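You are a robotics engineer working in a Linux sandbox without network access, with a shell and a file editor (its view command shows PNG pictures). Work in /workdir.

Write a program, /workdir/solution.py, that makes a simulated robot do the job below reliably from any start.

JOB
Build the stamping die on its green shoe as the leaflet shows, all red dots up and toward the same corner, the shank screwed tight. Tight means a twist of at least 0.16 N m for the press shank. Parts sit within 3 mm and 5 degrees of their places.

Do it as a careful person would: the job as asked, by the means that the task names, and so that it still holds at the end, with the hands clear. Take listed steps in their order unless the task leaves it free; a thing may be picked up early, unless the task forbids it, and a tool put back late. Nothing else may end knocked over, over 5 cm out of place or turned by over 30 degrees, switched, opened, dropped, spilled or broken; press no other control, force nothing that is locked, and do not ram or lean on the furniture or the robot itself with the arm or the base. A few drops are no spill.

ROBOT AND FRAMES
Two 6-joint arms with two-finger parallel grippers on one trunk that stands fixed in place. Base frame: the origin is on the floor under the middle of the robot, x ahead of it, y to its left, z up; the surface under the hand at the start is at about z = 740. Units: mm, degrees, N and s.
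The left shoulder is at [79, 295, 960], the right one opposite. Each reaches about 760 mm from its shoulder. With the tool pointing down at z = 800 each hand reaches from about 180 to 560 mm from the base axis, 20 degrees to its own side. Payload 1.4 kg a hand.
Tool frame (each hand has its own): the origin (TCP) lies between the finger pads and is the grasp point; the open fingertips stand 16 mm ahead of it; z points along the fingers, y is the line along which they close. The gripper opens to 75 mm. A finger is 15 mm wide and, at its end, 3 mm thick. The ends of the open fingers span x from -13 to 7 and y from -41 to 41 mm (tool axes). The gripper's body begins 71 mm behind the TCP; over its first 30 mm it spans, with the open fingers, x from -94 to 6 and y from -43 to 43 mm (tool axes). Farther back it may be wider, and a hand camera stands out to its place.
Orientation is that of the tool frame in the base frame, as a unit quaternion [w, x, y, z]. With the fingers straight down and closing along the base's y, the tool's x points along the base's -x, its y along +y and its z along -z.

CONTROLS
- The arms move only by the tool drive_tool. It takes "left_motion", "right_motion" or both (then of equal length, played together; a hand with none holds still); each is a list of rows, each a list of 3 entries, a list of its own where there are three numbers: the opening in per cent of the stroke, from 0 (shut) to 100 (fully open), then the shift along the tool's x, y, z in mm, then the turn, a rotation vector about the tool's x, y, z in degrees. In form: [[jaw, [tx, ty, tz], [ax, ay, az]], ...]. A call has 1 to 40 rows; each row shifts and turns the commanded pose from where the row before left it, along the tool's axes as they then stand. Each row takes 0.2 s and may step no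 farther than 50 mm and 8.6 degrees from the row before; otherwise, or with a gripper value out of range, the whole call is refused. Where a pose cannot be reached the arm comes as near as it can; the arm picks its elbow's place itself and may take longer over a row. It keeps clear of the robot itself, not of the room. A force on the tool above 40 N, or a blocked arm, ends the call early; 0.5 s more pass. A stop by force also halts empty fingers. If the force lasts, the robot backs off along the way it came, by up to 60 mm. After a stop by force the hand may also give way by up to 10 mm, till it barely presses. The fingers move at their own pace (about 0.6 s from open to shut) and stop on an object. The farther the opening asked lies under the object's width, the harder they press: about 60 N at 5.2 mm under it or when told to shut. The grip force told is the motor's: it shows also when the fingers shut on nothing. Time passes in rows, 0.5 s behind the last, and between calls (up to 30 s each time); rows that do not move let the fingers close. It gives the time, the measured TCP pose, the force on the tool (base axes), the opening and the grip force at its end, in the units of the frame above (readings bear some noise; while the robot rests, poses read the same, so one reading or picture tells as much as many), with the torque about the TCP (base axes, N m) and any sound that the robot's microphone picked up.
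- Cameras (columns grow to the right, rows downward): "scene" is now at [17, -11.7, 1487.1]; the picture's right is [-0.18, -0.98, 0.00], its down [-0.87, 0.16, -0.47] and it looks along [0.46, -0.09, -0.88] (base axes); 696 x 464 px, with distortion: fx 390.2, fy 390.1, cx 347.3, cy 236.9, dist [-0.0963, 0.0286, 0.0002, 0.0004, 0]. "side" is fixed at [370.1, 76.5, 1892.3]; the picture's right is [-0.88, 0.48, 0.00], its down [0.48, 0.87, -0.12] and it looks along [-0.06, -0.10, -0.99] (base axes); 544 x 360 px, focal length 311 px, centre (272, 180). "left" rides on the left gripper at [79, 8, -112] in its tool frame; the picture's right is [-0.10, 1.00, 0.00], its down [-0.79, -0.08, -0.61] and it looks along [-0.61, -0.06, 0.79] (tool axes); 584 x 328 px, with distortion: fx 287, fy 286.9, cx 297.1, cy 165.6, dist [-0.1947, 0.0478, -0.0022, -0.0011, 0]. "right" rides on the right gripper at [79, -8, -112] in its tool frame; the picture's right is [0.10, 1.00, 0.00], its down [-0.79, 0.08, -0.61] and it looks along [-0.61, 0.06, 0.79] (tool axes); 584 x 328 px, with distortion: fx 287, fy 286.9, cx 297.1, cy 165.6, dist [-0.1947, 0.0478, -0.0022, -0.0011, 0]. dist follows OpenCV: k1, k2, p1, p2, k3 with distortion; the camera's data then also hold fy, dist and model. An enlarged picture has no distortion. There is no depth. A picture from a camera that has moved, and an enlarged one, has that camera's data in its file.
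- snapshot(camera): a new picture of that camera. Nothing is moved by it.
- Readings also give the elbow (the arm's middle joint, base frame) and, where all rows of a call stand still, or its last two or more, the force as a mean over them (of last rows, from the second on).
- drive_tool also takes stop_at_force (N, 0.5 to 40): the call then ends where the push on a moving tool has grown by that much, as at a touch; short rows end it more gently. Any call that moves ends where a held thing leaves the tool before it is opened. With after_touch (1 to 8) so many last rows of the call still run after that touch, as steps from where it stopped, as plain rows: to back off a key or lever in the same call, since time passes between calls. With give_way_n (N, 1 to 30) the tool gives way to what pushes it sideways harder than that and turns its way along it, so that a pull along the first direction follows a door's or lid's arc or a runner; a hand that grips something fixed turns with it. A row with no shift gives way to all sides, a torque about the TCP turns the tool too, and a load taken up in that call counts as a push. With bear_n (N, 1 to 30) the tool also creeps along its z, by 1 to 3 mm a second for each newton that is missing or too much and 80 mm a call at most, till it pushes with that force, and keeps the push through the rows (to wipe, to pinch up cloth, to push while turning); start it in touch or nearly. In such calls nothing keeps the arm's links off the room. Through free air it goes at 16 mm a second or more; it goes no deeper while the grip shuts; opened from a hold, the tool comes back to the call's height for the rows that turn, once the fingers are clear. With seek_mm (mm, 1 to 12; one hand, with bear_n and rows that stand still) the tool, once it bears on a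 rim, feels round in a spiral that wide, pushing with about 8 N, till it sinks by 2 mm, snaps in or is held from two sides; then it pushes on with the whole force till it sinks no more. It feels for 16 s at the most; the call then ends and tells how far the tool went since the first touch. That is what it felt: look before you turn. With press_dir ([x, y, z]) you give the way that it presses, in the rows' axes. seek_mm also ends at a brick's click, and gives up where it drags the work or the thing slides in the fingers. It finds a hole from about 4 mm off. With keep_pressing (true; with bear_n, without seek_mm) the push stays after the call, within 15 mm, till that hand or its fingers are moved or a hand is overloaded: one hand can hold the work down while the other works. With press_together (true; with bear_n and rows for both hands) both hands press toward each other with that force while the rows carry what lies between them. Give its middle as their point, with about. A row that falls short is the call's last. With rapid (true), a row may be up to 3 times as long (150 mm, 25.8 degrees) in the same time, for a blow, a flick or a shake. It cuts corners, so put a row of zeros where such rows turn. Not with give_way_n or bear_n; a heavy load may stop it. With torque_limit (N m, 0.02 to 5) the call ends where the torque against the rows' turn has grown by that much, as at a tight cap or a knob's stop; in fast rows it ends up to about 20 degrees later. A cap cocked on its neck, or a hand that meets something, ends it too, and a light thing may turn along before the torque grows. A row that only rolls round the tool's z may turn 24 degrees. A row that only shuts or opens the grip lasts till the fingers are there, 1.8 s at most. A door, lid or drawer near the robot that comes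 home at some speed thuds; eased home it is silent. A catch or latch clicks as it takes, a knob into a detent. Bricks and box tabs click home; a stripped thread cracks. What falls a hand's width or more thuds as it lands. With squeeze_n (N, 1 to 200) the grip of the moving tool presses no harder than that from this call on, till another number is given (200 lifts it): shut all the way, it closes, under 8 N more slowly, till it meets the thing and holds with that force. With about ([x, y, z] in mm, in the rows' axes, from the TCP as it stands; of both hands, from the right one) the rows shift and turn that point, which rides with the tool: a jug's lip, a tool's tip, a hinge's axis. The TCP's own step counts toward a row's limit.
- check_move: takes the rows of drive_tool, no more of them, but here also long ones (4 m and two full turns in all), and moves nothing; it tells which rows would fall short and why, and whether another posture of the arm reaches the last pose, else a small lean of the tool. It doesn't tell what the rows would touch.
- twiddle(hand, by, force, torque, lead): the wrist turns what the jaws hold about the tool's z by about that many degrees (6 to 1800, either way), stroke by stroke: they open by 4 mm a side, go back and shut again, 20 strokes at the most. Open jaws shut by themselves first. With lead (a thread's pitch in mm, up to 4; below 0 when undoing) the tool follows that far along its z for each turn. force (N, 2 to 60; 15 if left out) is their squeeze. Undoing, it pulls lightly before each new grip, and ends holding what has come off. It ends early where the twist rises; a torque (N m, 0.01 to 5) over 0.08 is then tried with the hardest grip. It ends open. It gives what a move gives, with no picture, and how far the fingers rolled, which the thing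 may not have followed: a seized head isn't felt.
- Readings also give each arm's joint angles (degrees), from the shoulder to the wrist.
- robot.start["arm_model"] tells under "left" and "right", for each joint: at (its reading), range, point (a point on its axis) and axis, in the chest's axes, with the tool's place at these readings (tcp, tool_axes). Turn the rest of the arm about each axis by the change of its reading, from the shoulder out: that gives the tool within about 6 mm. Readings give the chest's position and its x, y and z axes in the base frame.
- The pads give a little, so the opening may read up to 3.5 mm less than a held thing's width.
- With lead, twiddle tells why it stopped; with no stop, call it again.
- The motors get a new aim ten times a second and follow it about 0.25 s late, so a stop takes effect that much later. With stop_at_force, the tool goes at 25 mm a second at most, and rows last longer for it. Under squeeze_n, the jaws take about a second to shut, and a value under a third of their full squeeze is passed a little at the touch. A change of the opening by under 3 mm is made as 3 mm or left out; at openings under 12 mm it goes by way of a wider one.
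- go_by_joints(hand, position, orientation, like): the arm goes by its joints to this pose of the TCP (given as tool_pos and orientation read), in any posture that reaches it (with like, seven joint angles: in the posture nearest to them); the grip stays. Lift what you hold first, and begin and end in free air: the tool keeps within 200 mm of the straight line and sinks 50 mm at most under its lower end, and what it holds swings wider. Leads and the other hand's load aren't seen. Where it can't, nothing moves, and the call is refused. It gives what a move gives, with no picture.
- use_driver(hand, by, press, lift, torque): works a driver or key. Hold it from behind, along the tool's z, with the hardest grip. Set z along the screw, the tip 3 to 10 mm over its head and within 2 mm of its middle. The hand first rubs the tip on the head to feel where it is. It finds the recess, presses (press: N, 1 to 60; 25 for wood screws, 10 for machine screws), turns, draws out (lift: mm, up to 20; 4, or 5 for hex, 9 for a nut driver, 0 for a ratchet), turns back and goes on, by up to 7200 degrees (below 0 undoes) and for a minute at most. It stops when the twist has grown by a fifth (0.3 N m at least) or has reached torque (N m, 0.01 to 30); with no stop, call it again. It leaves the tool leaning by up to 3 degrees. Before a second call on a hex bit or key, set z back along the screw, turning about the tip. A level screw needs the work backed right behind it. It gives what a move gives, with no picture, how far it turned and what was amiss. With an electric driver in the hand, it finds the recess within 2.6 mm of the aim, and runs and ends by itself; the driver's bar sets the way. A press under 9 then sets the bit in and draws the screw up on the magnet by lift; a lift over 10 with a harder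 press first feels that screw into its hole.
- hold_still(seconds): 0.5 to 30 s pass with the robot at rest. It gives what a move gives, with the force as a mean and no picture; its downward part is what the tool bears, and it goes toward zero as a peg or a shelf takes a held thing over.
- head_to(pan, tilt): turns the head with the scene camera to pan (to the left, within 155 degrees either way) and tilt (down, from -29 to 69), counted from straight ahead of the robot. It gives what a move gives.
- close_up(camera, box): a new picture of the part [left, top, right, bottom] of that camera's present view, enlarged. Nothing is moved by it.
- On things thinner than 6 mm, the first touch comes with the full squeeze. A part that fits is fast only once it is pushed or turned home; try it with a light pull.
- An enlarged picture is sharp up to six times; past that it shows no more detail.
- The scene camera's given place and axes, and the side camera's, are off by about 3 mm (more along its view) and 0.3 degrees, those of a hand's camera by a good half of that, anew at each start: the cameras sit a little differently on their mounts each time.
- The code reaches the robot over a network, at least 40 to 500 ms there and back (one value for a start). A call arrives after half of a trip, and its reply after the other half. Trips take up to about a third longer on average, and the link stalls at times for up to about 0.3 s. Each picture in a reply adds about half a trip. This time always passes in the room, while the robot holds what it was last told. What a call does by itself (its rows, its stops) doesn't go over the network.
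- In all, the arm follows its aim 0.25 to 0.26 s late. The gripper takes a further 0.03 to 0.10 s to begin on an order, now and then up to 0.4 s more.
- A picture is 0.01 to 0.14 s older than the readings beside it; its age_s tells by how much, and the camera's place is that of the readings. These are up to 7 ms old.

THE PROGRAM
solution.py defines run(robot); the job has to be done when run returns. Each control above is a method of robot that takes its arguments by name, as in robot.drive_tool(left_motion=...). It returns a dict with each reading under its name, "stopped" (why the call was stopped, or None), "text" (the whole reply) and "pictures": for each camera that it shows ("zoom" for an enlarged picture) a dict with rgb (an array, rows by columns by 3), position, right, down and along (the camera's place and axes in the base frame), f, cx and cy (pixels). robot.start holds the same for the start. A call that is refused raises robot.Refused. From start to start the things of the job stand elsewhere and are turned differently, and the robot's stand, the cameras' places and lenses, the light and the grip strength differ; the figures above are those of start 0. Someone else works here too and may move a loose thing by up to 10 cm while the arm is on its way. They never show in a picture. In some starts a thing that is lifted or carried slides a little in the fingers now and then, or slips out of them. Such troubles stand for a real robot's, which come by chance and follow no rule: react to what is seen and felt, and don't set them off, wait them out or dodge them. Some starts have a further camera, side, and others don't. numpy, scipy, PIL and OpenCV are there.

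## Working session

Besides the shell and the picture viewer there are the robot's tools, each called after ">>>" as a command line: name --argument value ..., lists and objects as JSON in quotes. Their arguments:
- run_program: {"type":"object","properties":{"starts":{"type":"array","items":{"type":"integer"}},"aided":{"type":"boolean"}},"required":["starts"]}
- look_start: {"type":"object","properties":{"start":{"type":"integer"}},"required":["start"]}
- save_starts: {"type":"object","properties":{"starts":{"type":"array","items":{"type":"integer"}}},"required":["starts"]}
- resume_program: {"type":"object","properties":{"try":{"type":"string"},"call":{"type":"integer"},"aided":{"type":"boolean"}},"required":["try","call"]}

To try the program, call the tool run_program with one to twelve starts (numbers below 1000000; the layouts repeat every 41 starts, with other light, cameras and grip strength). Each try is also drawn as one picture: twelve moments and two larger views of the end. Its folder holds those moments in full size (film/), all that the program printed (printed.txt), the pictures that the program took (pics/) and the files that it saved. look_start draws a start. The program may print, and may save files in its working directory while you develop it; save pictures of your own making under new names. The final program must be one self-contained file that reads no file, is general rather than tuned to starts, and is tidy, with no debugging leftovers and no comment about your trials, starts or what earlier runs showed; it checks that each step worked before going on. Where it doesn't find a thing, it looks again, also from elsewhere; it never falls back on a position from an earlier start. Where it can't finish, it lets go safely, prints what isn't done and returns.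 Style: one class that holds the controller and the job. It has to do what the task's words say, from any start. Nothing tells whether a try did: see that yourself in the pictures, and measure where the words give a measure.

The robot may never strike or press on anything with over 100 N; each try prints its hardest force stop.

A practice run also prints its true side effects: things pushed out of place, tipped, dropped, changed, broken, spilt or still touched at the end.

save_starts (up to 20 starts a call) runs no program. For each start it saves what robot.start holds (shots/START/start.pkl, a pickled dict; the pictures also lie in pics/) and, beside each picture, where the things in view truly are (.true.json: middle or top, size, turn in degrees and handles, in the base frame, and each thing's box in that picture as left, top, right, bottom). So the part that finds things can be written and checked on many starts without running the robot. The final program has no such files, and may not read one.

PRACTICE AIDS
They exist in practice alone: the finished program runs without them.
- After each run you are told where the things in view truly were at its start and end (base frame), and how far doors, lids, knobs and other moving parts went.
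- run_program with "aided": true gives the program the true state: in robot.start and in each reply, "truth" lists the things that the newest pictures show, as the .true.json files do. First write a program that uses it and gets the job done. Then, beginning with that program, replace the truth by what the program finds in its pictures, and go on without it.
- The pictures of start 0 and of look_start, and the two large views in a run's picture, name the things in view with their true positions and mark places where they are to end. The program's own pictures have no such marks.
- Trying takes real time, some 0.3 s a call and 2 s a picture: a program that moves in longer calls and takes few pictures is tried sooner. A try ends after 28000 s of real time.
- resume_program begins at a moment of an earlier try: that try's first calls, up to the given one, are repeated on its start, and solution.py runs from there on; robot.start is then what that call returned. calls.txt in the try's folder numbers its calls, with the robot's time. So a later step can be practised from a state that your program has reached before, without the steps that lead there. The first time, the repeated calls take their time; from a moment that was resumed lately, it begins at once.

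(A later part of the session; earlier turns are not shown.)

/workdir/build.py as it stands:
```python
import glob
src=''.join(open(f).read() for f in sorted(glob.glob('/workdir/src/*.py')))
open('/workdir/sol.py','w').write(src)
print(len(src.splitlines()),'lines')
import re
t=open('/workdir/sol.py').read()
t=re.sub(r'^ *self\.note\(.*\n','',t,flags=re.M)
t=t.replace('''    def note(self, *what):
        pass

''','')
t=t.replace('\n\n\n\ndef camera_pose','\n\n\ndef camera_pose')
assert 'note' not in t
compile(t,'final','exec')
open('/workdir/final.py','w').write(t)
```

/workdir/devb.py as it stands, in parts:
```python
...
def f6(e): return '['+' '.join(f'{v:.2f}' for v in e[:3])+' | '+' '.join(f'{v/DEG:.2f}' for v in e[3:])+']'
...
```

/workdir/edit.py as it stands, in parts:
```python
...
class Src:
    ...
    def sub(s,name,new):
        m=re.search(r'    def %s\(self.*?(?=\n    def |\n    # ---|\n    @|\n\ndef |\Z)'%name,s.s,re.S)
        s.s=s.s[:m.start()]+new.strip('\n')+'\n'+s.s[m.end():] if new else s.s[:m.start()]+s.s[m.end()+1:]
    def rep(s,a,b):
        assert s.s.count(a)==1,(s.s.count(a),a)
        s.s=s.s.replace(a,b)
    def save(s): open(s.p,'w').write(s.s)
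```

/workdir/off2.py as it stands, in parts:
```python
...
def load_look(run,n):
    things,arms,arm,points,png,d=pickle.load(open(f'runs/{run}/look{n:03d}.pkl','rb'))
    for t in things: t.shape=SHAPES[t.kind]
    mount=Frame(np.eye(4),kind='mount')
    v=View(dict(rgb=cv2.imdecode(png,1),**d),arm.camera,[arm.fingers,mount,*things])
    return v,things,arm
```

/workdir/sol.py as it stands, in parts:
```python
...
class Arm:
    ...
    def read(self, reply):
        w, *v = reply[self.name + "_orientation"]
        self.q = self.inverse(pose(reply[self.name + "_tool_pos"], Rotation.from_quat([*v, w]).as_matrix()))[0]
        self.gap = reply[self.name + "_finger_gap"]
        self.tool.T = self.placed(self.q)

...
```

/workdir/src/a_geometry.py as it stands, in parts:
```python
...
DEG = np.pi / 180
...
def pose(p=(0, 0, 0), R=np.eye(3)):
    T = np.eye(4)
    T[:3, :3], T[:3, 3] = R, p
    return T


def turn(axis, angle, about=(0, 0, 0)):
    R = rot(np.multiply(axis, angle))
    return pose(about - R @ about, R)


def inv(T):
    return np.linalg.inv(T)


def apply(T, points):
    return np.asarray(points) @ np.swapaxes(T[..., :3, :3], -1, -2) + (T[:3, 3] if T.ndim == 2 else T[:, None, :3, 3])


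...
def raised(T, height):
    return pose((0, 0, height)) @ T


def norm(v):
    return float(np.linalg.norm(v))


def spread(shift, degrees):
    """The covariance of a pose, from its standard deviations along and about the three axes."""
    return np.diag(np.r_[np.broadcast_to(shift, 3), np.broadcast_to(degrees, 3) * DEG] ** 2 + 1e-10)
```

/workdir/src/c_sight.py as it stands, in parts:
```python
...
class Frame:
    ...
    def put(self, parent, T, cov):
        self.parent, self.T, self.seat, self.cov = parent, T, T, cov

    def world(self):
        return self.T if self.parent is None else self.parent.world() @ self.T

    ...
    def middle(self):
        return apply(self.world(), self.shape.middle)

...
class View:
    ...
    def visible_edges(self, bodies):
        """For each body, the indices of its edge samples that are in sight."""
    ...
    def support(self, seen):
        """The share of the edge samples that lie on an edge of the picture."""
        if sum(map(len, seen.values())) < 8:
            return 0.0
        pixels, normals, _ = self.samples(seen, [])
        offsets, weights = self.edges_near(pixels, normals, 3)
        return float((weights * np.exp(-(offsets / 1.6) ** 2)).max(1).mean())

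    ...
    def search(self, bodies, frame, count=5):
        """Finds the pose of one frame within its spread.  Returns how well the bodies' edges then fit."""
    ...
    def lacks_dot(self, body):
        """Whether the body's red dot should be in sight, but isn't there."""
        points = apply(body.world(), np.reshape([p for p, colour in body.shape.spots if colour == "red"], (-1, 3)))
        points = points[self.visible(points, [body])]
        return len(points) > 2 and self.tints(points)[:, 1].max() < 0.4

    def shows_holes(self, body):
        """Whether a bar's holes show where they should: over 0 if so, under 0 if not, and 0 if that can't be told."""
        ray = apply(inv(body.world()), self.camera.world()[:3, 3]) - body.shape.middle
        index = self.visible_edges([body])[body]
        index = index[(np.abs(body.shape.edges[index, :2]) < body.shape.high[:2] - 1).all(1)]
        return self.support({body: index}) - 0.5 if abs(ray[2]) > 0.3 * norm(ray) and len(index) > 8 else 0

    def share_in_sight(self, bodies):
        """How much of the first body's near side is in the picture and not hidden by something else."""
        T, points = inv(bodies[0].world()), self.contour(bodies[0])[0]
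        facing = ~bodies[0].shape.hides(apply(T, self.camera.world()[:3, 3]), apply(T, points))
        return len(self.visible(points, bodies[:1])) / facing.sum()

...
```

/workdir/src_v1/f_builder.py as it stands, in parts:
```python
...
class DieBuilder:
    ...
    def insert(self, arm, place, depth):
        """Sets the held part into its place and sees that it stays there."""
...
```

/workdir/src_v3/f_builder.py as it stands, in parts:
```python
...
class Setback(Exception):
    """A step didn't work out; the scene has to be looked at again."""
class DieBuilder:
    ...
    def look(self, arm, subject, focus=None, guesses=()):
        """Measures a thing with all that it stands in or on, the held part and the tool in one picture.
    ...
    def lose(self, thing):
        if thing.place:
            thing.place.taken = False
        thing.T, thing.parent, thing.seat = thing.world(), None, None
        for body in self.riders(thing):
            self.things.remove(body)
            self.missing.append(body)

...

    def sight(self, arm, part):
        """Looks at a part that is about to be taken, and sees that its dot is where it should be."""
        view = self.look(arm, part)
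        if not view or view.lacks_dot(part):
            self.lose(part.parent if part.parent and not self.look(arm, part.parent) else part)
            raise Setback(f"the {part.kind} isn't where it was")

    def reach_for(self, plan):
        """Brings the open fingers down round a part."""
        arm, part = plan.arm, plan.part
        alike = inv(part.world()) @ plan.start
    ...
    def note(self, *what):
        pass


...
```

```bash
cd /workdir; sed -n 760,1060p src/f_builder.py; cat devb.py; cat off2.py; cat q9.py
```

```text
            height = self.misfit(arm, place)[2]
            if height < 2.5:
                break
            stalls += height > last - 1.5
            if stalls > 3:
                raise Setback(f"the {part.kind} doesn't go down")
            if place.foot_height(part) > place.depth - 2:
                self.back_out(arm, place)
                self.enter(arm, place)
            elif height > last - 1.5:
                self.slide(arm, self.over(arm, place, height - 2), 20, pressing=True)
                self.wiggle(arm, place.world()[:3, 3] + Z * (place.depth - 5), 0.5, 2)
            last = min(last, height)
        self.let_go(arm)
        if not self.settle(arm, part):
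            raise Setback(f"the {part.kind} isn't down in its place")

    def settle(self, arm, part, heights=()):
        """Looks for a part in the place where it was let go, or at these heights over it.  Tells whether it is down."""
        place, root = part.place, part.place.root()
        part.put(root, inv(root.T) @ place.world(), spread((0.6, 0.6, 1.1), (1.5, 1.5, 1)))
        if not self.look(arm, part, place, [raised(part.T, height) for height in heights]):
            self.lose(part)
            return False
        self.note("error", place.error(part))
        play = 0.5 + part.T[2, 3] / 100
        part.cov = spread((play, play, 0.3), (0.3, 0.3, play))
        place.taken = place.error(part)[2] < 3
        part.built_in = place.taken and root is self.shoe
        if not place.taken:
            part.seat = part.T
        return place.taken

    def bring(self, place):
        """Takes a loose part to its place, or to a spot on the table from which it can be taken there.
        Tells whether the place is filled."""
        if place.taken:
            return True
        goal, arm = place.world(), self.right
        loose = [part for part in self.find(place.kind) if not part.built_in]
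        if not loose or place.parent not in self.things:
            raise Setback(f"the {place.parent.kind if loose else place.kind} can't be found")
        half_in = [part for part in loose if part.place is place and norm(place.error(part)[:2]) < 5]
        plan = min((self.plan(arm, part, part.world(), goal, place) for part in half_in or loose),
                   key=lambda plan: plan.cost)
        relay = self.plan_relay(plan.part, place) if plan.cost > 3 and not half_in else None
        least = min(plan.cost, relay.cost + 1.5 if relay else np.inf)
        drag = self.plan_drag(plan.part) if least > 7 and plan.part.parent is None else None
        self.note("plan", place.kind, plan.cost, relay and (relay.cost, relay.arm.name, relay.goal[:3, 3]), drag and (drag.cost, drag.arm.name, drag.way))
        if drag and drag.cost + 4 < least and not 20 < least < 40:
            self.drag(drag)
            return False
        if least < plan.cost:
            self.pick(relay)
            self.lift(relay.arm)
            self.set_down(relay.arm, relay.goal)
            return False
        if not np.isfinite(plan.cost):
            raise Setback(f"the {place.kind} can't be reached")
        if half_in:
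            plan.goal = nearest_like(place.kind, goal, plan.start)
        place.T = inv(place.parent.world()) @ plan.goal
        self.pick(plan)
        if not half_in:
            self.lift(arm)
            self.approach(arm, place)
            self.enter(arm, place)
        self.push_home(arm, place)
        return True

    # -------------------------------------------------------------- screwing

    def plan_stroke(self, place, started):
        """The grip for a long and easy clockwise stroke on the shank in its place, and where the stroke begins."""
        arm, shank = self.right, self.shank
        holds, widths, costs, unseen = grips("shank")
        alike = raised(place.world(), 3) @ np.array(ANY_TURN)
        poses = (alike[None] @ holds[:, None]).reshape(-1, 4, 4)
        strain = self.strain(arm, poses, np.full(len(poses), widths[0]), 20, 6, shank).reshape(len(holds), -1)
        picking, starts = self.grip_costs(arm, shank, shank.world(), 50, 5)
        options = []
        for count in range(2, 13):
            worst = np.max([np.roll(strain, k, 1) for k in range(count + 1)], 0)
            total = worst + (costs + (0 if started else picking + 10 * unseen))[:, None] + 14 / count
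            k, first = np.unravel_index(np.argmin(total), total.shape)
            start = nearest_like("shank", shank.world(), alike[first]) if started else starts[k]
            options.append(SimpleNamespace(cost=total[k, first], arm=arm, part=shank, grip=holds[k], width=widths[k],
                                           start=start, goal=raised(alike[first], -3), sweep=count * 15 * DEG))
        return min(options, key=lambda option: option.cost)

    def swing(self, arm, place, angle, sink=0, speed=100, pressing=False, **options):
        """Turns the tool about the upright axis of a place.  Tells whether nothing stopped it."""
        T, axis = arm.placed(arm.aim if pressing else arm.q), place.world()[:3, 3]
        poses = [raised(turn(Z, s * angle, axis) @ T, -s * sink) for s in np.linspace(0, 1, 40)]
        return self.follow(arm, arm.solve(np.array(poses))[0], speed, **options)

    def swing_back(self, arm, place):
        """Takes the tool back to where the strokes begin."""
        self.swing(arm, place, (np.pi / 2 - place.error(self.shank)[5]) % (2 * np.pi) - np.pi / 2)

    def catch_thread(self, arm, place, sweep):
        """Presses the held shank into the mouth of its hole and turns it, till a light pull shows that it holds."""
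        for attempt in range(4):
            self.line_up(arm, place)
            self.slide(arm, self.over(arm, place, place.depth - 4), 20)
            if attempt or self.misfit(arm, place)[2] > place.depth:
                self.wiggle(arm, place.world()[:3, 3], 1.5 + attempt, 0)
            self.swing(arm, place, -sweep, 0.5, pressing=True, torque_limit=TIGHT)
            self.slide(arm, raised(arm.tool.T, 4), 20, pressing=True)
            if self.misfit(arm, place)[2] < place.depth + 0.8:
                self.slide(arm, raised(arm.placed(arm.aim), -4), 20, pressing=True)
                self.misfit(arm, place)
                return
            self.slide(arm, raised(arm.tool.T, 4))
            self.swing_back(arm, place)
        raise Setback("the shank's thread doesn't catch")

    def regrip(self, plan, place):
        """Opens the fingers round the shank, goes back to where the strokes begin and grips it again."""
        arm, shank, root = plan.arm, self.shank, place.root()
        height, arm.held = place.error(shank)[2], None
        shank.put(root, inv(root.T) @ shank.world(), spread((0.7, 0.7, 0.7), (1, 1, 1)))
        self.set_jaw(arm, opening(plan.width, 6))
        self.swing_back(arm, place)
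        shank.put(root, inv(root.T) @ raised(place.world(), height), shank.cov)
        self.sight(arm, shank)
        self.grasp(plan)

    def run_in(self, plan, place):
        """Turns the shank down stroke by stroke till its collar meets the plate, and then tightens it slowly."""
        arm, turned = plan.arm, 0
        for _ in range(int(place.depth / PITCH * 2 * np.pi / plan.sweep) + 8):
            self.regrip(plan, place)
            ran = self.swing(arm, place, -plan.sweep, 1.5 + plan.sweep / 4, torque_limit=SEATED)
            error = self.misfit(arm, place)
            turned += abs(error[5])
            if not ran:
                self.regrip(plan, place)
                ran = self.swing(arm, place, -min(plan.sweep, 40 * DEG), 1, 12, torque_limit=TIGHT)
                twist = self.reply[arm.name + "_wrist_torque"][2]
                if (not ran or twist > TIGHT + 0.1) and self.misfit(arm, place)[2] < 1.5:
                    return
            if error[2] > place.depth - 1.5 and turned > 4 * np.pi:
                break
        raise Setback("the shank doesn't go down")

    def screw_in(self, place):
        """Stands the shank in its rest, or from there screws it into the top plate.  Tells whether it is tight."""
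        arm, shank = self.right, self.shank
        started = shank.place is place and shank in self.things
        if not started and not self.stand.taken:
            self.bring(self.stand)
            return False
        plan = self.plan_stroke(place, started)
        self.note("plan stroke", plan.cost, plan.sweep / DEG, np.degrees(np.arccos(-(plan.goal @ plan.grip)[2, 2])))
        if not np.isfinite(plan.cost):
            raise Setback("the shank can't be turned")
        place.T = inv(place.parent.world()) @ plan.goal
        self.pick(plan)
        if not started:
            self.lift(arm)
            self.approach(arm, place)
            self.catch_thread(arm, place, plan.sweep)
        self.run_in(plan, place)
        self.let_go(arm)
        return self.settle(arm, shank)

    def gauge_stack(self):
        """Measures how the parts stand over the shoe, with the head's camera, which knows the vertical best."""
        self.park(self.right)
        bodies, shoe = self.riders(self.shoe), self.shoe
        camera = Frame(self.head, cov=spread(4, 0.25))
        local = apply(inv(camera.T), np.vstack([body.corners(15) for body in bodies]))
        view = View(self.close_up("scene", local[:, :2] / local[:, 2:], 6), camera, [self.mount, *self.things])
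        before, shoe.cov = (shoe.T, shoe.cov), ON_TABLE + spread((4, 4, 0), 0)
        fit = view.search(bodies, shoe)
        upper = [body for body in bodies[1:] if body.T[2, 3] > 30]
        for body in upper:
            body.cov = spread((3, 3, 0.3), (0.3, 0.3, 3))
        free = [camera, shoe, *upper]
        view.refine(view.visible_edges(bodies), free, [frame.T for frame in free], (8, 5, 4, 3, 3))
        for body in upper:
            body.put(shoe, body.T, spread(0.4, 0.3))
        shoe.T, shoe.cov = before
        return fit > GOOD_FIT

    def straighten(self, place):
        """Sets the top plate square over the shoe, since the tightening leans the pillars.  Tells whether it was."""
        def is_square(error, limit):
            return norm(error[:2]) < limit and abs(error[5]) < limit * DEG

        arm, plate = self.right, self.shank.place.parent
        if plate not in self.things:
            raise Setback("the top plate can't be found")
        self.vantage(arm, plate.middle(), 200)
        self.sight(arm, plate)
        self.note("error", place.error(plate))
        self.gauge_stack()
        self.note("error", place.error(plate))
        if is_square(place.error(plate), 1.2 + 0.3 * self.straightenings):
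            return True
        self.straightenings += 1
        plan = self.plan(arm, plate, plate.world(), place.world(), place)
        if not np.isfinite(plan.cost):
            raise Setback("the top plate can't be reached")
        place.T = inv(self.shoe.T) @ nearest_like(plate.kind, place.world(), plan.start)
        self.pick(plan)
        for _ in range(4):
            self.slide(arm, self.over(arm, place, place.error(plate)[2] - 0.5), 20)
            if is_square(self.misfit(arm, place), 0.6):
                break
        self.let_go(arm)
        self.settle(arm, plate)
        return False

    def return_rest(self, place):
        """Puts the shank's rest back if a falling part has knocked it away.  Tells whether it is where it belongs."""
        way = (self.rest_home - self.rest.middle()) * [1, 1, 0]
        if norm(way) < 25:
            return True
        plan = self.plan(self.right, self.rest, self.rest.T, pose(way) @ self.rest.T)
        if self.rest not in self.things or not np.isfinite(plan.cost):
            raise Setback("the rest can't be put back")
        self.pick(plan)
        self.lift(plan.arm)
        self.set_down(plan.arm, pose(way) @ plan.start)
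        return False

    # ------------------------------------------------------------- the whole

    def free_hands(self):
        for arm in self.arms:
            if arm.held:
                self.put_back(arm)
            elif arm.jaw == 0:
                self.set_jaw(arm, opening(arm.width, 4))

    def recover(self):
        """Frees the hands and looks at everything anew.  Where someone else has moved the rest, there it belongs."""
        self.free_hands()
        before = self.rest.middle()
        self.survey()
        if not self.dropped:
            self.rest_home += self.rest.middle() - before
        self.unsure = self.dropped = False

    def persist(self, work, place):
        """Works at a place till that is done, with a fresh look round after each setback.  Tells whether it is."""
        for _ in range(16):
            try:
                if self.unsure:
                    self.recover()
                if work(place):
                    return True
            except (Setback, self.robot.Refused) as trouble:
                print(f"Setback: {trouble}.")
                self.note("SETBACK", trouble)
                self.failures += [] if self.attempt is None else [self.attempt]
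                self.attempt, self.unsure = None, True
        return False

    def withdraw(self):
        """Lets go of what is still held and takes both hands clear of the work."""
        for _ in range(3):
            try:
                self.free_hands()
                for arm in self.arms:
                    self.park(arm)
                return
            except (Setback, self.robot.Refused) as trouble:
                print(f"Setback: {trouble}.")

    def build(self):
        for arm in self.arms:
            self.find_fingers(arm)
        self.take(self.robot.head_to(pan=-8, tilt=55))
        *stack, top, shank = self.places
        steps = [(f"set in the {place.kind}", self.bring, place) for place in (*stack, top)]
        steps += [("screw the shank tight", self.screw_in, shank), ("square up the stack", self.straighten, top),
                  ("put the shank's rest back", self.return_rest, self.stand)]
        while steps and self.persist(*steps[0][1:]):
            steps.pop(0)
        self.withdraw()
        print("Not done: " + ", ".join(step[0] for step in steps) + "." if steps else "The die is built.")

    def note(self, *what):
        pass


def camera_pose(picture):
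    axes = np.transpose([picture["right"], picture["down"], picture["along"]])
    return pose(picture["position"], Rotation.from_matrix(axes).as_matrix())


def run(robot):
    DieBuilder(robot).build()
import sys,time,traceback
sys.path.insert(0,'/workdir')
import sol
from sol import *
import pickle
np.set_printoptions(precision=2,suppress=True,linewidth=170)
KIND={'die shoe':'shoe','die insert':'insert','strip guide':'guide','guide pillar':'pillar','stripper plate':'stripper','die spring':'spring','punch plate':'punch plate','round punch':'round punch','square punch':'square punch','top plate':'top plate','press shank':'shank','shank rest':'rest','tool block':'block','leaflet':'leaflet'}
def true_pose(t):
    R=rot(Z*t['yaw']*DEG)
    if t['name']=='press shank' and t['tilt']>45: return pose(t['centre'],R@rot(X*-t['tilt']*DEG))@pose((0,0,-23.5))
    return pose([*t['centre'][:2],t['foot_top_z'][0]],R)
def draw(view,bodies,scale=1.5):
    im=cv2.resize(view.rgb,None,fx=scale,fy=scale,interpolation=cv2.INTER_CUBIC)
    seen=view.visible_edges(bodies)
    if sum(map(len,seen.values())):
      for p in view.samples(seen,[])[0]: cv2.circle(im,tuple(np.round((p*scale+(scale-1)/2)*16).astype(int)),12,(0,255,0),-1,cv2.LINE_AA,4)
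    return im
def f6(e): return '['+' '.join(f'{v:.2f}' for v in e[:3])+' | '+' '.join(f'{v/DEG:.2f}' for v in e[3:])+']'
class Proxy:
    def __init__(s,robot,n=0): s.r=robot; s.calls=n; s.start=robot.start; s.Refused=robot.Refused
    def __getattr__(s,k):
        f=getattr(s.r,k)
        def g(**kw): s.calls+=1; return f(**kw)
        return g
def restore(s,path):
    s.__dict__.update(pickle.load(open('/workdir/runs/'+path,'rb')))
    for t in s.things+s.missing+s.places: t.shape=SHAPES[t.kind]
class Dev(DieBuilder):
    def __init__(s,robot,resume=None):
        if resume: restore(s,resume); s.robot=Proxy(robot,s.calls)
        else: s.n=0; super().__init__(Proxy(robot))
        s.log=open('log.txt','w'); s.t0=time.time(); s.fits=[]
    def state(s): return {k:v for k,v in s.__dict__.items() if k not in('robot','log','view','find_fingers','last_pic','stop_at')}
    def mark(s,name):
        s.calls=s.robot.calls; pickle.dump(s.state(),open(f'state{s.calls}.pkl','wb')); s.note('MARK',name,s.calls)
    def note(s,*w):
        if w[0]=='fit': return s.fits.append(w[1])
        if w[0]=='held': s.held=w[1]; return
        print(f"{s.reply['t']:6.1f}",*[f6(x) if isinstance(x,np.ndarray) and x.shape==(6,) else f'{x:.2f}' if isinstance(x,float) else x for x in w],file=s.log,flush=True)
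    def drive(s,arm,rows,**o):
        aim=arm.aim; h=arm.name
        try: return super().drive(arm,rows,**o)
        finally:
            r=s.reply
            s.note('   .',h[0],len(rows),'miss',offset(arm.placed(aim),arm.tool.T),'F',r[h+'_wrist_force'],'Tz',r[h+'_wrist_torque'][2],'gap',r[h+'_finger_gap'],r[h+'_gripper_force'],r['stopped'] or '',*(l for l in r['text'].split('\n') if 'sound' in l or 'hear' in l or 'out of reach' in l))
    def hand_view(s,arm,points):
        s.view=super().hand_view(arm,points); s.n+=1; v=s.view
        pickle.dump((s.things,s.arms,arm,points,cv2.imencode('.png',v.rgb)[1],dict(f=v.f,cx=v.centre[0],cy=v.centre[1])),open(f'look{s.n:03d}.pkl','wb'))
        return v
    def measure_hold(s,view,part):
        H=part.T; r=super().measure_hold(view,part); s.note('  hold',s.n,part.kind,s.held,offset(H,part.T))
        cv2.imwrite(f'look{s.n:03d}.jpg',draw(view,[part])[...,::-1]); return r
    def look(s,arm,subject,*a):
        anchor=subject.parent or subject; s.fits=[]
        T0=arm.tool.T; A0=anchor.T
        ok=super().look(arm,subject,*a)
        s.note('  look',s.n,subject.kind,np.array(s.fits+[s.view.agreement([subject])]),'f',round(s.view.f),'rel',offset(inv(A0)@T0,inv(anchor.T)@arm.tool.T),'' if ok else 'FAILED')
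        cv2.imwrite(f'look{s.n:03d}.jpg',draw(s.view,[b for b in s.things if b.rides_on(anchor) or b is arm.held])[...,::-1])
        return ok
    def overview(s):
        v=super().overview(); cv2.imwrite(f'over{s.robot.calls}.png',v.rgb[...,::-1]); return v
    def close_up(s,name,*a):
        p=super().close_up(name,*a); s.last_pic=p; return p
    def gauge_stack(s):
        st=pickle.dumps((s.things,s.head)); r=super().gauge_stack(); s.n+=1; p=s.last_pic
        pickle.dump((st,p),open(f'gauge{s.n:03d}.pkl','wb')); s.note('gauge',s.n,r); return r
    def bring(s,place):
        if not place.taken: s.mark(place.kind)
        if not place.taken and place.kind==getattr(s,'stop_at',None): raise RuntimeError('stop')
        return super().bring(place)
    def free_hands(s):
        s.mark('recover'); return super().free_hands()
    def plan_stroke(s,*a):
        s.mark('stroke'); return super().plan_stroke(*a)
    def straighten(s,*a):
        s.mark('straighten'); return super().straighten(*a)
    def go_on(s):
        s.find_fingers=lambda arm:0; s.__dict__.setdefault('straightenings',0)
        if not hasattr(s,'rest'): s.rest=s.stand.parent; s.rest_home=s.rest.middle(); s.dropped=False
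        for p in s.places+[s.stand]+[t.place for t in s.things+s.missing if t.place]: p.covered=p.shape.sizes[0]>100
        if not hasattr(s,'head'):
            s.take(s.robot.head_to(pan=-8,tilt=55)); s.head=camera_pose(s.close_up('scene',np.array([[0,0],[.1,.1]]),6))
        s.build()
from devb import *
import glob,re
def load_look(run,n):
    things,arms,arm,points,png,d=pickle.load(open(f'runs/{run}/look{n:03d}.pkl','rb'))
    for t in things: t.shape=SHAPES[t.kind]
    mount=Frame(np.eye(4),kind='mount')
    v=View(dict(rgb=cv2.imdecode(png,1),**d),arm.camera,[arm.fingers,mount,*things])
    return v,things,arm
from off2 import *
import collections,random
for run,ns in (('036_start85',(18,19,25,26,27,28,96,97,110,111)),('036_start101',(18,21,22,27,34,35,38,44,46,54,55,56,58,61,62,63,66))):
    for n in ns:
        view,things,arm=load_look(run,n)
        gs=[t for t in things if t.kind=='guide' and t.parent is None]
        g=min(gs,key=lambda g:norm(g.middle()-arm.tool.T[:3,3])); g.cov=spread((6,6,3),(1,1,3)); a=view.search([g],g); ha=view.shows_holes(g)
        z=g.T[2,2]; g.T=g.T@turn(X,np.pi/2,(0,0,7)); b=view.search([g],g); hb=view.shows_holes(g)
        print(run[9:],n,f'up{z:.0f} {a:.2f}/{ha:.2f} r {b:.2f}/{hb:.2f}',end='; ')
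print()
random.seed(1); fs=random.sample(glob.glob('runs/036_start*/look*.pkl'),260); st=collections.defaultdict(list); tt=[0,0]
for f in fs:
    view,things,arm=load_look(f.split('/')[1],int(f[-7:-4]))
    if arm.held: b=arm.held; k='held '+b.kind; bodies=[b]
    else:
        roots=[t for t in things if t.parent is None and t.kind!='leaflet']
        c=view.camera.world(); ray=c[:3,:3]@np.r_[(view.size/2-view.centre)/view.f,1]; ray/=norm(ray)
        b=max(roots,key=lambda t:(t.middle()-c[:3,3])@ray/norm(t.middle()-c[:3,3])); k=b.kind; bodies=[b]+[t for t in things if t.parent is b]; b.cov=spread(2,0.5)
    T=b.T; r=[]
    for d in (0,1):
        sol.DEDUPE[0]=d; b.T=T; t=time.time(); r+=[view.search(bodies,b),sum(map(len,view.visible_edges(bodies).values()))]; tt[d]+=time.time()-t
    st[k].append(r)
for k,v in sorted(st.items()):
    a=np.array(v); print(k,len(a),'fit',a[:,0].mean().round(2),'diff',(a[:,2]-a[:,0]).mean().round(3),(a[:,2]-a[:,0]).min().round(2),'kept',(a[:,3]/np.maximum(a[:,1],1)).mean().round(2))
print(tt)
```

```bash
cd /workdir; cp src_v3/c_sight.py /tmp/c3.py; diff src_v3/c_sight.py src/c_sight.py; for f in a_geometry b_shapes d_arm e_hand f_builder; do diff src_v3/$f.py src/$f.py; done; cat > q10.py <<'E'
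import glob,re,collections,numpy as np
st=collections.defaultdict(list)
for f in sorted(glob.glob('runs/03[3-6]_start*/log.txt')):
    L=open(f).read().split('\n')
    for i,l in enumerate(L[:-2]):
        m=re.match(r' *[\d.]+ +look (\d+) (.+?) \[(.*?)\]',l)
        if m and ' error ' in L[i+1] and 'MARK' in L[i+2]:
            v=list(map(float,m[3].split())); e=[float(x) for x in re.findall(r'-?\d+\.\d+',L[i+1])[1:]]
            st[m[2]].append((v[-2],v[-1],np.hypot(*e[:2]),e[2],np.hypot(*e[3:5]),abs(e[5]),f.split('/')[1],m[1]))
for k,v in st.items():
    a=np.array([x[:6] for x in v]); print(k,len(a))
    print('  fit',np.sort(a[:,0])[:6],'agree',np.sort(a[:,1])[:6],'xy',np.sort(a[:,2])[-3:].round(1),'z',np.sort(a[:,3])[[0,1,-3,-2,-1]],'tilt',np.sort(a[:,4])[-4:].round(1))
    print('  ',[v[i][6:] for i in np.argsort(a[:,0])[:3]],[v[i][6:] for i in np.argsort(a[:,1])[:3]])
E
python3 q10.py
```

```text
5a6
> DEDUPE = [True]
102a104,114
>     def doubles(self, points, tangents):
>         """The edge samples that show on top of a nearer edge, as all those of a face do that is seen edge on."""
>         pixels, local = self.project(points)
>         along = self.project(points + tangents)[0] - pixels
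>         along /= np.linalg.norm(along, axis=1, keepdims=True) + 1e-9
>         i, j = KDTree(pixels).query_pairs(1.5 * self.f / np.median(local[:, 2]), output_type="ndarray").T
>         across = np.abs(((pixels[j] - pixels[i]) * along[i, ::-1]) @ (1, -1))
>         apart = np.linalg.norm(np.cross(points[j] - points[i], tangents[i]), axis=1)
>         same = (across < 1.5) & (apart > 3) & (np.abs((along[i] * along[j]).sum(1)) > 0.97)
>         return np.where(local[i, 2] > local[j, 2], i, j)[same]
> 
105,107c117,121
<         points = [self.contour(body)[0] for body in bodies]
<         index = self.visible(np.vstack(points), bodies)
<         ends = np.cumsum([0] + [len(p) for p in points])
---
>         points, tangents = (np.vstack(column) for column in zip(*map(self.contour, bodies)))
>         index = self.visible(points, bodies)
>         if len(index) > 1 and DEDUPE[0]:
>             index = np.delete(index, self.doubles(points[index], tangents[index]))
>         ends = np.cumsum([0] + [len(body.shape.edges) for body in bodies])
287a302,308
> 
>     def shows_holes(self, body):
>         """Whether a bar's holes show where they should: over 0 if so, under 0 if not, and 0 if that can't be told."""
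>         ray = apply(inv(body.world()), self.camera.world()[:3, 3]) - body.shape.middle
>         index = self.visible_edges([body])[body]
>         index = index[(np.abs(body.shape.edges[index, :2]) < body.shape.high[:2] - 1).all(1)]
>         return self.support({body: index}) - 0.5 if abs(ray[2]) > 0.3 * norm(ray) and len(index) > 8 else 0
15c15
< from scipy.spatial import ConvexHull
---
> from scipy.spatial import ConvexHull, KDTree
insert 18
  fit [0.76 0.76 0.79 0.81 0.81 0.81] agree [0.79 0.8  0.81 0.85 0.85 0.86] xy [0.6 0.7 0.9] z [-0.58 -0.53  0.33  0.52  0.99] tilt [1.1 1.2 1.3 2.4]
   [('033_start88', '14'), ('033_start84', '18'), ('036_start97', '15')] [('033_start84', '18'), ('033_start88', '14'), ('033_start89', '14')]
guide 36
  fit [0.6  0.83 0.84 0.85 0.86 0.86] agree [0.17 0.23 0.27 0.35 0.4  0.44] xy [0.6 0.6 1.5] z [-1.48 -1.13 -0.24 -0.22  2.01] tilt [2.3 2.4 2.7 3.6]
   [('036_start85', '109'), ('033_start55', '27'), ('036_start87', '44')] [('036_start85', '109'), ('036_start100', '52'), ('036_start101', '147')]
pillar 36
  fit [0.62 0.64 0.65 0.66 0.68 0.69] agree [0.19 0.37 0.41 0.5  0.53 0.54] xy [0.8 0.9 0.9] z [-1.45 -1.26  0.99  1.03  1.1 ] tilt [0.8 0.8 0.8 0.9]
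   [('036_start100', '76'), ('033_start53', '55'), ('033_start49', '61')] [('036_start101', '171'), ('033_start95', '79'), ('033_start88', '58')]
stripper 19
  fit [0.8  0.82 0.82 0.82 0.83 0.83] agree [0.81 0.85 0.86 0.87 0.9  0.91] xy [0.7 0.7 0.8] z [-1.75 -0.2   0.96  1.06  1.13] tilt [0.5 0.5 0.8 4.5]
   [('033_start89', '88'), ('033_start88', '69'), ('036_start92', '102')] [('036_start101', '193'), ('036_start87', '79'), ('033_start89', '88')]
spring 36
  fit [0.62 0.62 0.62 0.62 0.65 0.66] agree [0.52 0.56 0.57 0.57 0.62 0.63] xy [1.1 1.3 1.5] z [-1.5  -0.64  2.2   2.23  2.32] tilt [3.9 3.9 4.  4.2]
   [('033_start89', '100'), ('033_start89', '115'), ('033_start88', '80')] [('033_start95', '115'), ('036_start97', '94'), ('036_start93', '98')]
punch plate 18
  fit [0.81 0.81 0.81 0.81 0.83 0.83] agree [0.74 0.84 0.85 0.85 0.86 0.87] xy [0.7 1.2 1.3] z [-1.58 -0.43  1.07  1.24  1.38] tilt [0.8 0.9 0.9 4.4]
   [('033_start55', '136'), ('033_start88', '104'), ('033_start95', '150')] [('033_start88', '104'), ('036_start91', '115'), ('036_start101', '236')]
round punch 18
  fit [0.6  0.6  0.61 0.63 0.64 0.64] agree [0. 0. 0. 0. 0. 0.] xy [0.5 0.5 0.6] z [-0.04  0.07  1.2   1.25  1.69] tilt [0.7 0.7 0.7 1.8]
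   [('033_start89', '138'), ('033_start88', '115'), ('033_start53', '147')] [('033_start43', '142'), ('033_start49', '130'), ('033_start53', '147')]
square punch 18
  fit [0.71 0.72 0.73 0.74 0.75 0.75] agree [0. 0. 0. 0. 0. 0.] xy [0.8 0.9 1.6] z [-1.75 -1.6   0.77  1.08  2.15] tilt [1.5 1.5 3.3 3.5]
   [('036_start100', '189'), ('033_start53', '160'), ('036_start87', '144')] [('033_start49', '140'), ('033_start53', '160'), ('033_start55', '170')]
top plate 52
  fit [0.8  0.82 0.83 0.84 0.84 0.84] agree [0.08 0.39 0.42 0.66 0.72 0.74] xy [1.3 1.3 1.5] z [-1.32 -1.17  1.62  1.69  1.78] tilt [2.3 2.5 2.6 2.7]
   [('033_start55', '264'), ('033_start84', '250'), ('033_start88', '221')] [('036_start101', '273'), ('036_start87', '155'), ('036_start100', '270')]
shank 40
  fit [0.65 0.66 0.69 0.7  0.72 0.72] agree [0. 0. 0. 0. 0. 0.] xy [1.2 1.3 1.5] z [-0.76 -0.75  0.37  0.69  1.79] tilt [1.1 1.3 1.5 4. ]
   [('036_start92', '228'), ('033_start88', '159'), ('033_start89', '171')] [('033_start43', '220'), ('033_start84', '232'), ('036_start101', '328')]
```

```bash
cd /workdir; cp src_v3/a_geometry.py src/a_geometry.py; cp src_v3/c_sight.py src/c_sight.py; cat edit.py; cat > /tmp/e1.py <<'E'
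import sys; sys.path.insert(0,'/workdir')
from edit import Src
s=Src('/workdir/src/c_sight.py')
s.rep('''    def share_in_sight(self, bodies):''','''    def shows_holes(self, bar):
        """Whether a bar's holes show where they should: over 0 if so, under 0 if not, and 0 if that can't be told."""
        ray = apply(inv(bar.world()), self.camera.world()[:3, 3]) - bar.shape.middle
        index = self.visible_edges([bar])[bar]
        index = index[(np.abs(bar.shape.edges[index, :2]) < bar.shape.high[:2] - 1).all(1)]
        return self.support({bar: index}) - 0.25 if abs(ray[2]) > 0.3 * norm(ray) and len(index) > 8 else 0

    def corrects_roll(self, bar):
        """Turns a square bar onto its next face if its holes show there.  Tells whether it did."""
        T, holes = bar.T, self.shows_holes(bar)
        bar.T = max((T @ turn(X, angle * DEG, bar.shape.middle) for angle in (90, -90)), key=lambda rolled: rolled[2, 2])
        if self.shows_holes(bar) < holes + 0.15:
            bar.T = T
        return bar.T is not T

    def share_in_sight(self, bodies):''')
s.save()
E
python3 /tmp/e1.py; python3 build.py; cat > q9.py <<'E'
from off2 import *
import collections,random,glob
st=collections.defaultdict(list)
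for f in sorted(glob.glob('runs/03[36]_start*/log.txt')):
    run=f.split('/')[1]; out=[]
    for l in open(f):
        m=re.match(r' *[\d.]+ +look (\d+) guide \[(.*?)\]',l)
        if not m or 'FAILED' in l: continue
        n=int(m[1]); view,things,arm=load_look(run,n)
        c=view.camera.world(); ray=c[:3,:3]@np.r_[(view.size/2-view.centre)/view.f,1]; ray/=norm(ray)
        gs=[t for t in things if t.kind=='guide']
        g=max(gs,key=lambda t:(t.middle()-c[:3,3])@ray/norm(t.middle()-c[:3,3]))
        if g.parent is not None: continue
        g.cov=spread((6,6,3),(1,1,3)); a=view.search([g],g); ha=view.shows_holes(g); T=g.T
        g.T=g.T@turn(X,np.pi/2,(0,0,7)); hb=view.shows_holes(g); g.T=T
        out.append(f"{n}:{'U' if T[2,2]>.5 else 'S'}{ha:.2f}/{hb:.2f}"+('!!' if view.corrects_roll(g) else ''))
    print(run,' '.join(out))
E
OMP_NUM_THREADS=1 python3 q9.py
```

```text
import re
class Src:
    def __init__(s,p): s.p=p; s.s=open(p).read()
    def sub(s,name,new):
        m=re.search(r'    def %s\(self.*?(?=\n    def |\n    # ---|\n    @|\n\ndef |\Z)'%name,s.s,re.S)
        s.s=s.s[:m.start()]+new.strip('\n')+'\n'+s.s[m.end():] if new else s.s[:m.start()]+s.s[m.end()+1:]
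    def rep(s,a,b):
        assert s.s.count(a)==1,(s.s.count(a),a)
        s.s=s.s.replace(a,b)
    def save(s): open(s.p,'w').write(s.s)
1973 lines
033_start43 17:U0.27/-0.23 18:U0.26/-0.23 19:U0.27/-0.23 27:U0.49/-0.23 28:U0.45/-0.21 29:U0.27/-0.22
033_start49 17:U0.56/-0.19 18:U0.50/-0.23 19:U0.57/-0.23 27:U0.59/-0.23 28:U0.59/-0.24 29:U0.57/-0.23
033_start53 16:U0.45/-0.20 17:U0.45/-0.20 18:U0.38/-0.20 26:U0.40/-0.19 27:U0.26/-0.18 28:U0.30/-0.18
033_start55 16:U0.48/-0.13 17:U0.28/-0.16 18:U0.29/-0.15 19:U0.32/-0.15 28:U0.65/0.00 29:U0.50/0.00 30:U0.52/0.00 31:U0.53/0.00 32:U0.55/0.00 35:U0.50/0.00 36:U0.60/0.00 37:U0.56/0.00 38:U0.48/-0.17
033_start84 19:U0.47/-0.23 20:U0.44/-0.23 21:U0.50/-0.22 30:U0.50/-0.22 31:U0.50/-0.22 32:U0.28/-0.22 33:U0.51/-0.22 34:U0.50/-0.23 35:U0.46/-0.23
033_start88 15:U0.47/-0.23 16:U0.46/-0.24 17:U0.37/-0.23 27:U0.64/0.00 28:U0.64/0.00
033_start89 15:U0.40/-0.23 16:U0.36/-0.23 17:U0.18/-0.23 26:U0.58/0.00 27:U0.47/0.00 28:U0.47/0.00 31:U0.48/0.00 32:U0.54/0.00 33:U0.56/0.00 34:U0.46/0.00
033_start95 20:U0.56/-0.24 21:U0.56/-0.23 22:U0.47/-0.23 23:U0.57/-0.23 40:U0.48/-0.24 41:U0.48/-0.24 42:U0.50/-0.24 43:U0.51/-0.23
036_start100 25:U0.48/-0.15 26:U0.38/-0.12 27:U0.46/-0.15 37:U0.51/-0.17 38:U0.29/-0.15 39:U0.26/-0.16
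036_start101 15:U0.55/0.00 16:U0.47/0.00 17:U0.50/0.00 18:U0.47/0.00 21:U0.53/0.00 22:U0.44/-0.23 23:U0.37/-0.22 24:U0.35/-0.23 25:U0.22/-0.22 26:U0.22/-0.23 27:U0.44/-0.23 34:S0.00/-0.21 35:U0.56/0.00 36:U0.55/0.00 37:U0.53/0.00 38:U0.51/0.00 39:U0.53/0.00 40:U0.53/0.00 43:U0.50/0.00 44:U0.56/-0.23 45:U0.58/-0.22 46:U0.51/-0.23 54:S0.00/0.15!! 55:S-0.22/0.51!! 56:S-0.22/0.25!! 57:S-0.22/0.15!! 58:S-0.22/0.16!! 61:S-0.22/0.26!! 62:S0.00/-0.10 63:S0.00/0.21!! 64:S0.00/0.07 65:S0.00/0.16!! 66:S0.00/-0.18 67:S0.00/0.18!! 100:S0.00/0.19!! 101:S0.00/-0.14 102:S0.00/0.16!! 103:S0.00/0.19!! 104:S0.00/-0.02 127:S-0.21/0.44!! 128:S-0.21/0.47!! 129:U0.26/-0.22 130:U0.27/-0.23 131:U0.41/-0.23 132:U0.48/-0.23 133:U0.44/-0.22
036_start82 16:U0.37/-0.24 17:U0.31/-0.24 18:U0.23/-0.24 27:U0.50/-0.23 28:U0.39/-0.24 29:U0.45/-0.24
036_start85 18:U0.40/-0.21 19:U0.35/-0.19 20:U0.28/-0.20 21:U0.34/-0.21 22:U0.34/-0.20 24:U-0.19/0.45!! 25:U-0.20/0.37!! 26:U-0.21/0.19!! 27:U-0.21/0.23!! 28:U-0.21/0.42!! 55:U-0.18/0.36!! 56:U-0.20/0.31!! 57:U-0.20/0.28!! 58:U-0.19/0.31!! 95:U-0.20/0.56!! 96:U-0.18/0.47!! 97:U-0.18/0.40!! 110:U0.53/-0.21 111:U0.44/-0.20 112:U0.41/-0.21
036_start87 17:U0.48/-0.19 18:U0.43/-0.23 19:U0.44/-0.23 20:U0.45/-0.23 21:U0.41/-0.23 35:U0.46/-0.21 36:U0.48/-0.22 37:U0.52/-0.24
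036_start91 18:U0.57/-0.24 19:U0.49/-0.24 20:U0.48/-0.24 28:U0.41/-0.23 29:U0.39/-0.24 30:U0.40/-0.24 31:U0.39/-0.24 32:U0.37/-0.24
036_start92 24:U0.19/-0.24 25:U0.21/-0.24 26:U0.16/-0.24 27:U0.22/-0.24 36:U0.32/-0.24 37:U0.28/-0.24 38:U0.34/-0.24
036_start93 19:U0.30/-0.19 20:U0.28/-0.18 21:U0.26/-0.15 22:U0.26/-0.16 23:U0.25/-0.16 34:U0.36/-0.16 35:U0.37/-0.16 36:U0.34/-0.16 37:U0.37/-0.16 38:U0.38/-0.17 39:U0.37/-0.18 40:U0.36/-0.17
036_start97 16:U0.45/-0.19 17:U0.27/-0.19 18:U0.26/-0.19 26:U0.57/-0.22 27:U0.51/-0.20 28:U0.57/-0.21
036_start99 16:U0.45/-0.18 17:U0.53/-0.20 18:U0.55/-0.20 28:U0.57/-0.23 29:U0.61/-0.23 30:U0.59/-0.23
```

```bash
cd /workdir; cat > /tmp/e1.py <<'E'
import sys; sys.path.insert(0,'/workdir')
from edit import Src
s=Src('/workdir/src/c_sight.py')
s.sub('corrects_roll','''
    def corrects_roll(self, bar):
        """Turns a square bar onto its next face if its holes show better so.  Tells whether it did."""
        T, holes = bar.T, self.shows_holes(bar)
        bar.T = max((T @ turn(X, angle * DEG, bar.shape.middle) for angle in (90, -90)), key=lambda rolled: rolled[2, 2])
        if self.shows_holes(bar) > holes + 0.15:
            return True
        bar.T = T
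        return False
''')
s.save()
s=Src('/workdir/src/f_builder.py')
s.sub('sight','''
    def sight(self, arm, part):
        """Looks at a part that is about to be taken, and sees that its dot and its holes are where they should be."""
        view = self.look(arm, part)
        if not view or view.lacks_dot(part):
            self.lose(part.parent if part.parent and not self.look(arm, part.parent) else part)
            raise Setback(f"the {part.kind} isn't where it was")
        if part.kind == "guide" and part.parent is None and view.corrects_roll(part):
            raise Setback("the guide lies on another face")
''')
s.sub('settle','''
    def settle(self, arm, part, heights=()):
        """Looks for a part in the place where it was let go, or at these heights over it; for a guide also beside
        its dowels.  Tells whether it is down in its place."""
        place, root = part.place, part.place.root()
        part.put(root, inv(root.T) @ place.world(), spread((0.6, 0.6, 1.1), (1.5, 1.5, 1)))
        guesses = [raised(part.T, height) for height in heights]
        if part.kind == "guide":
            guesses += [part.T @ pose(side * y * Y) @ turn(X, roll * DEG, part.shape.middle)
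                        for side in (-1, 1) for y in (8, 11, 14, 17) for roll in (0, 90)]
        if not self.look(arm, part, place, guesses):
            self.lose(part)
            return False
        self.note("error", place.error(part))
        play = 0.5 + part.T[2, 3] / 100
        part.cov = spread((play, play, 0.3), (0.3, 0.3, play))
        error = place.error(part)
        place.taken = error[2] < 3 and norm(error[:2]) < 5
        part.built_in = place.taken and root is self.shoe
        if not place.taken:
            part.seat = part.T
        return place.taken
''')
s.save()
E
python3 /tmp/e1.py; python3 build.py; cat > q11.py <<'E'
from off2 import *
import glob
for f in sorted(glob.glob('runs/03[36]_start*/log.txt')):
    run=f.split('/')[1]; L=open(f).read().split('\n')
    for i,l in enumerate(L[:-2]):
        m=re.match(r' *[\d.]+ +look (\d+) guide \[(.*?)\]',l)
        if m and ' error ' in L[i+1] and 'MARK' in L[i+2]:
            n=int(m[1]); view,things,arm=load_look(run,n)
            c=view.camera.world(); ray=c[:3,:3]@np.r_[(view.size/2-view.centre)/view.f,1]; ray/=norm(ray)
            part=[t for t in things if t.kind=='guide' and t.parent is not None and not t.built_in][0]
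            b=DieBuilder.__new__(DieBuilder); b.things=things; b.missing=[]; b.shoe=part.parent; b.mount=view.blockers[1]
            b.hand_view=lambda *a:view; fits=[]
            b.note=lambda *w:fits.append(w[1])
            t=time.time(); r=b.settle(arm,part)
            print(run,n,m[2],r,np.round(fits[:2],2),f6(fits[2]),round(time.time()-t,1))
E
OMP_NUM_THREADS=1 python3 q11.py
```

```text
1982 lines
033_start43 26 0.8  0.88 0.64 True [0.8  0.88] [-0.46 0.18 -0.62 | 0.03 0.59 -0.41] 0.4
033_start43 36 0.78 0.92 0.49 True [0.78 0.92] [0.36 -0.09 -0.49 | 0.15 0.44 0.28] 0.4
033_start49 26 0.85 0.9  0.89 True [0.85 0.9 ] [0.15 -0.34 -0.73 | -0.73 1.15 0.38] 0.4
033_start49 39 0.72 0.92 0.71 True [0.72 0.92] [0.10 -0.17 -0.58 | 0.55 -0.14 -0.23] 0.4
033_start53 25 0.83 0.87 0.94 True [0.83 0.87] [0.08 0.47 -0.82 | 1.05 2.01 0.01] 0.4
033_start53 43 0.74 0.9  0.83 True [0.74 0.9 ] [0.37 0.18 -0.73 | -0.82 -0.06 0.05] 0.4
033_start55 27 0.83 0.83 0.96 True [0.83 0.83] [-0.28 -0.00 -0.35 | 0.83 -0.24 -0.43] 0.4
033_start55 45 0.77 0.9  0.5  True [0.77 0.9 ] [-0.51 0.01 -0.61 | -0.09 0.01 0.47] 0.4
033_start84 29 0.79 0.88 0.69 True [0.79 0.88] [0.05 0.25 -0.60 | 0.29 0.16 0.15] 0.4
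033_start84 43 0.76 0.93 0.91 True [0.76 0.93] [-0.46 0.08 -0.24 | 0.99 0.07 -0.02] 0.4
033_start88 26 0.75 0.87 0.83 True [0.75 0.87] [-0.26 0.14 -0.86 | 0.60 -0.53 -0.46] 0.4
033_start88 37 0.72 0.9  0.69 True [0.72 0.9 ] [0.22 -0.16 -1.00 | -1.10 -0.59 0.57] 0.4
033_start89 25 0.74 0.86 0.88 True [0.74 0.86] [0.11 0.54 -0.79 | 0.10 2.38 -0.10] 0.4
033_start89 42 0.78 0.91 0.71 True [0.78 0.91] [0.33 0.15 -0.69 | 0.23 -1.57 -0.15] 0.4
033_start95 39 0.78 0.91 0.52 True [0.78 0.91] [0.18 -0.28 -0.24 | 0.42 0.22 -0.23] 0.4
033_start95 52 0.72 0.9  0.72 True [0.72 0.9 ] [-0.17 -0.41 -0.67 | -0.07 -0.12 0.10] 0.4
036_start100 36 0.82 0.91 0.62 True [0.83 0.91] [0.56 -0.27 -0.93 | -0.09 -0.21 -0.11] 0.4
036_start100 52 0.77 0.9  0.23 True [0.77 0.9 ] [0.36 0.10 -0.59 | 0.13 0.09 -0.16] 0.4
036_start101 53 0.8  0.9  0.72 True [0.8 0.9] [0.09 0.14 -0.46 | -0.25 0.70 -0.28] 0.4
036_start101 147 0.77 0.88 0.27 True [0.77 0.88] [-0.25 -0.25 -0.59 | 0.41 0.24 0.07] 0.4
036_start82 26 0.77 0.9  0.66 True [0.77 0.9 ] [0.39 0.29 -0.85 | -0.76 -0.22 -0.22] 0.5
036_start82 36 0.8  0.89 1.   True [0.8  0.89] [0.05 -0.23 -0.59 | 1.18 1.38 0.40] 0.5
036_start85 109 0.59 0.6  0.17 False [0.59 0.93] [4.61 1.76 6.58 | -13.96 87.62 0.36] 0.4
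036_start85 119 0.66 0.9  0.96 True [0.66 0.9 ] [0.31 -0.19 -0.52 | -0.24 2.67 -0.28] 0.4
036_start87 34 0.76 0.88 0.67 True [0.76 0.88] [0.14 -0.45 -0.85 | -0.21 -0.55 -0.25] 0.4
036_start87 44 0.77 0.84 0.78 True [0.77 0.84] [-0.23 -0.43 -1.13 | -0.33 3.56 0.43] 0.4
036_start91 27 0.77 0.9  0.64 True [0.77 0.9 ] [-0.31 0.00 -0.73 | -0.29 -0.34 0.51] 0.4
036_start91 39 0.76 0.93 0.44 True [0.76 0.93] [-0.50 -0.19 -0.65 | -0.08 -0.27 -0.23] 0.4
036_start92 35 0.75 0.86 0.93 True [0.75 0.86] [-0.14 0.19 -0.63 | -0.29 1.65 0.07] 0.4
036_start92 46 0.73 0.85 0.71 True [0.72 0.85] [0.54 -0.04 -0.65 | 0.32 -0.96 -0.14] 0.4
036_start93 33 0.81 0.9  0.35 True [0.81 0.9 ] [0.10 0.16 -0.69 | -0.18 0.23 -0.06] 0.4
036_start93 50 0.82 0.87 0.73 True [0.82 0.87] [0.16 -0.05 -0.48 | -1.72 0.22 -0.02] 0.4
036_start97 25 0.79 0.88 0.98 True [0.79 0.88] [0.21 -0.52 -0.64 | 0.37 2.14 0.15] 0.4
036_start97 37 0.78 0.88 0.71 True [0.78 0.88] [0.02 0.39 -1.05 | 0.10 -0.59 0.03] 0.4
036_start99 27 0.8 0.9 0.4 True [0.8 0.9] [-0.38 -0.45 -1.49 | -0.38 0.42 0.34] 0.4
036_start99 42 0.79 0.89 0.71 True [0.79 0.89] [-0.38 0.24 -0.53 | 0.29 -0.13 0.17] 0.4
```

View /workdir/runs/036_start85/look109.jpg

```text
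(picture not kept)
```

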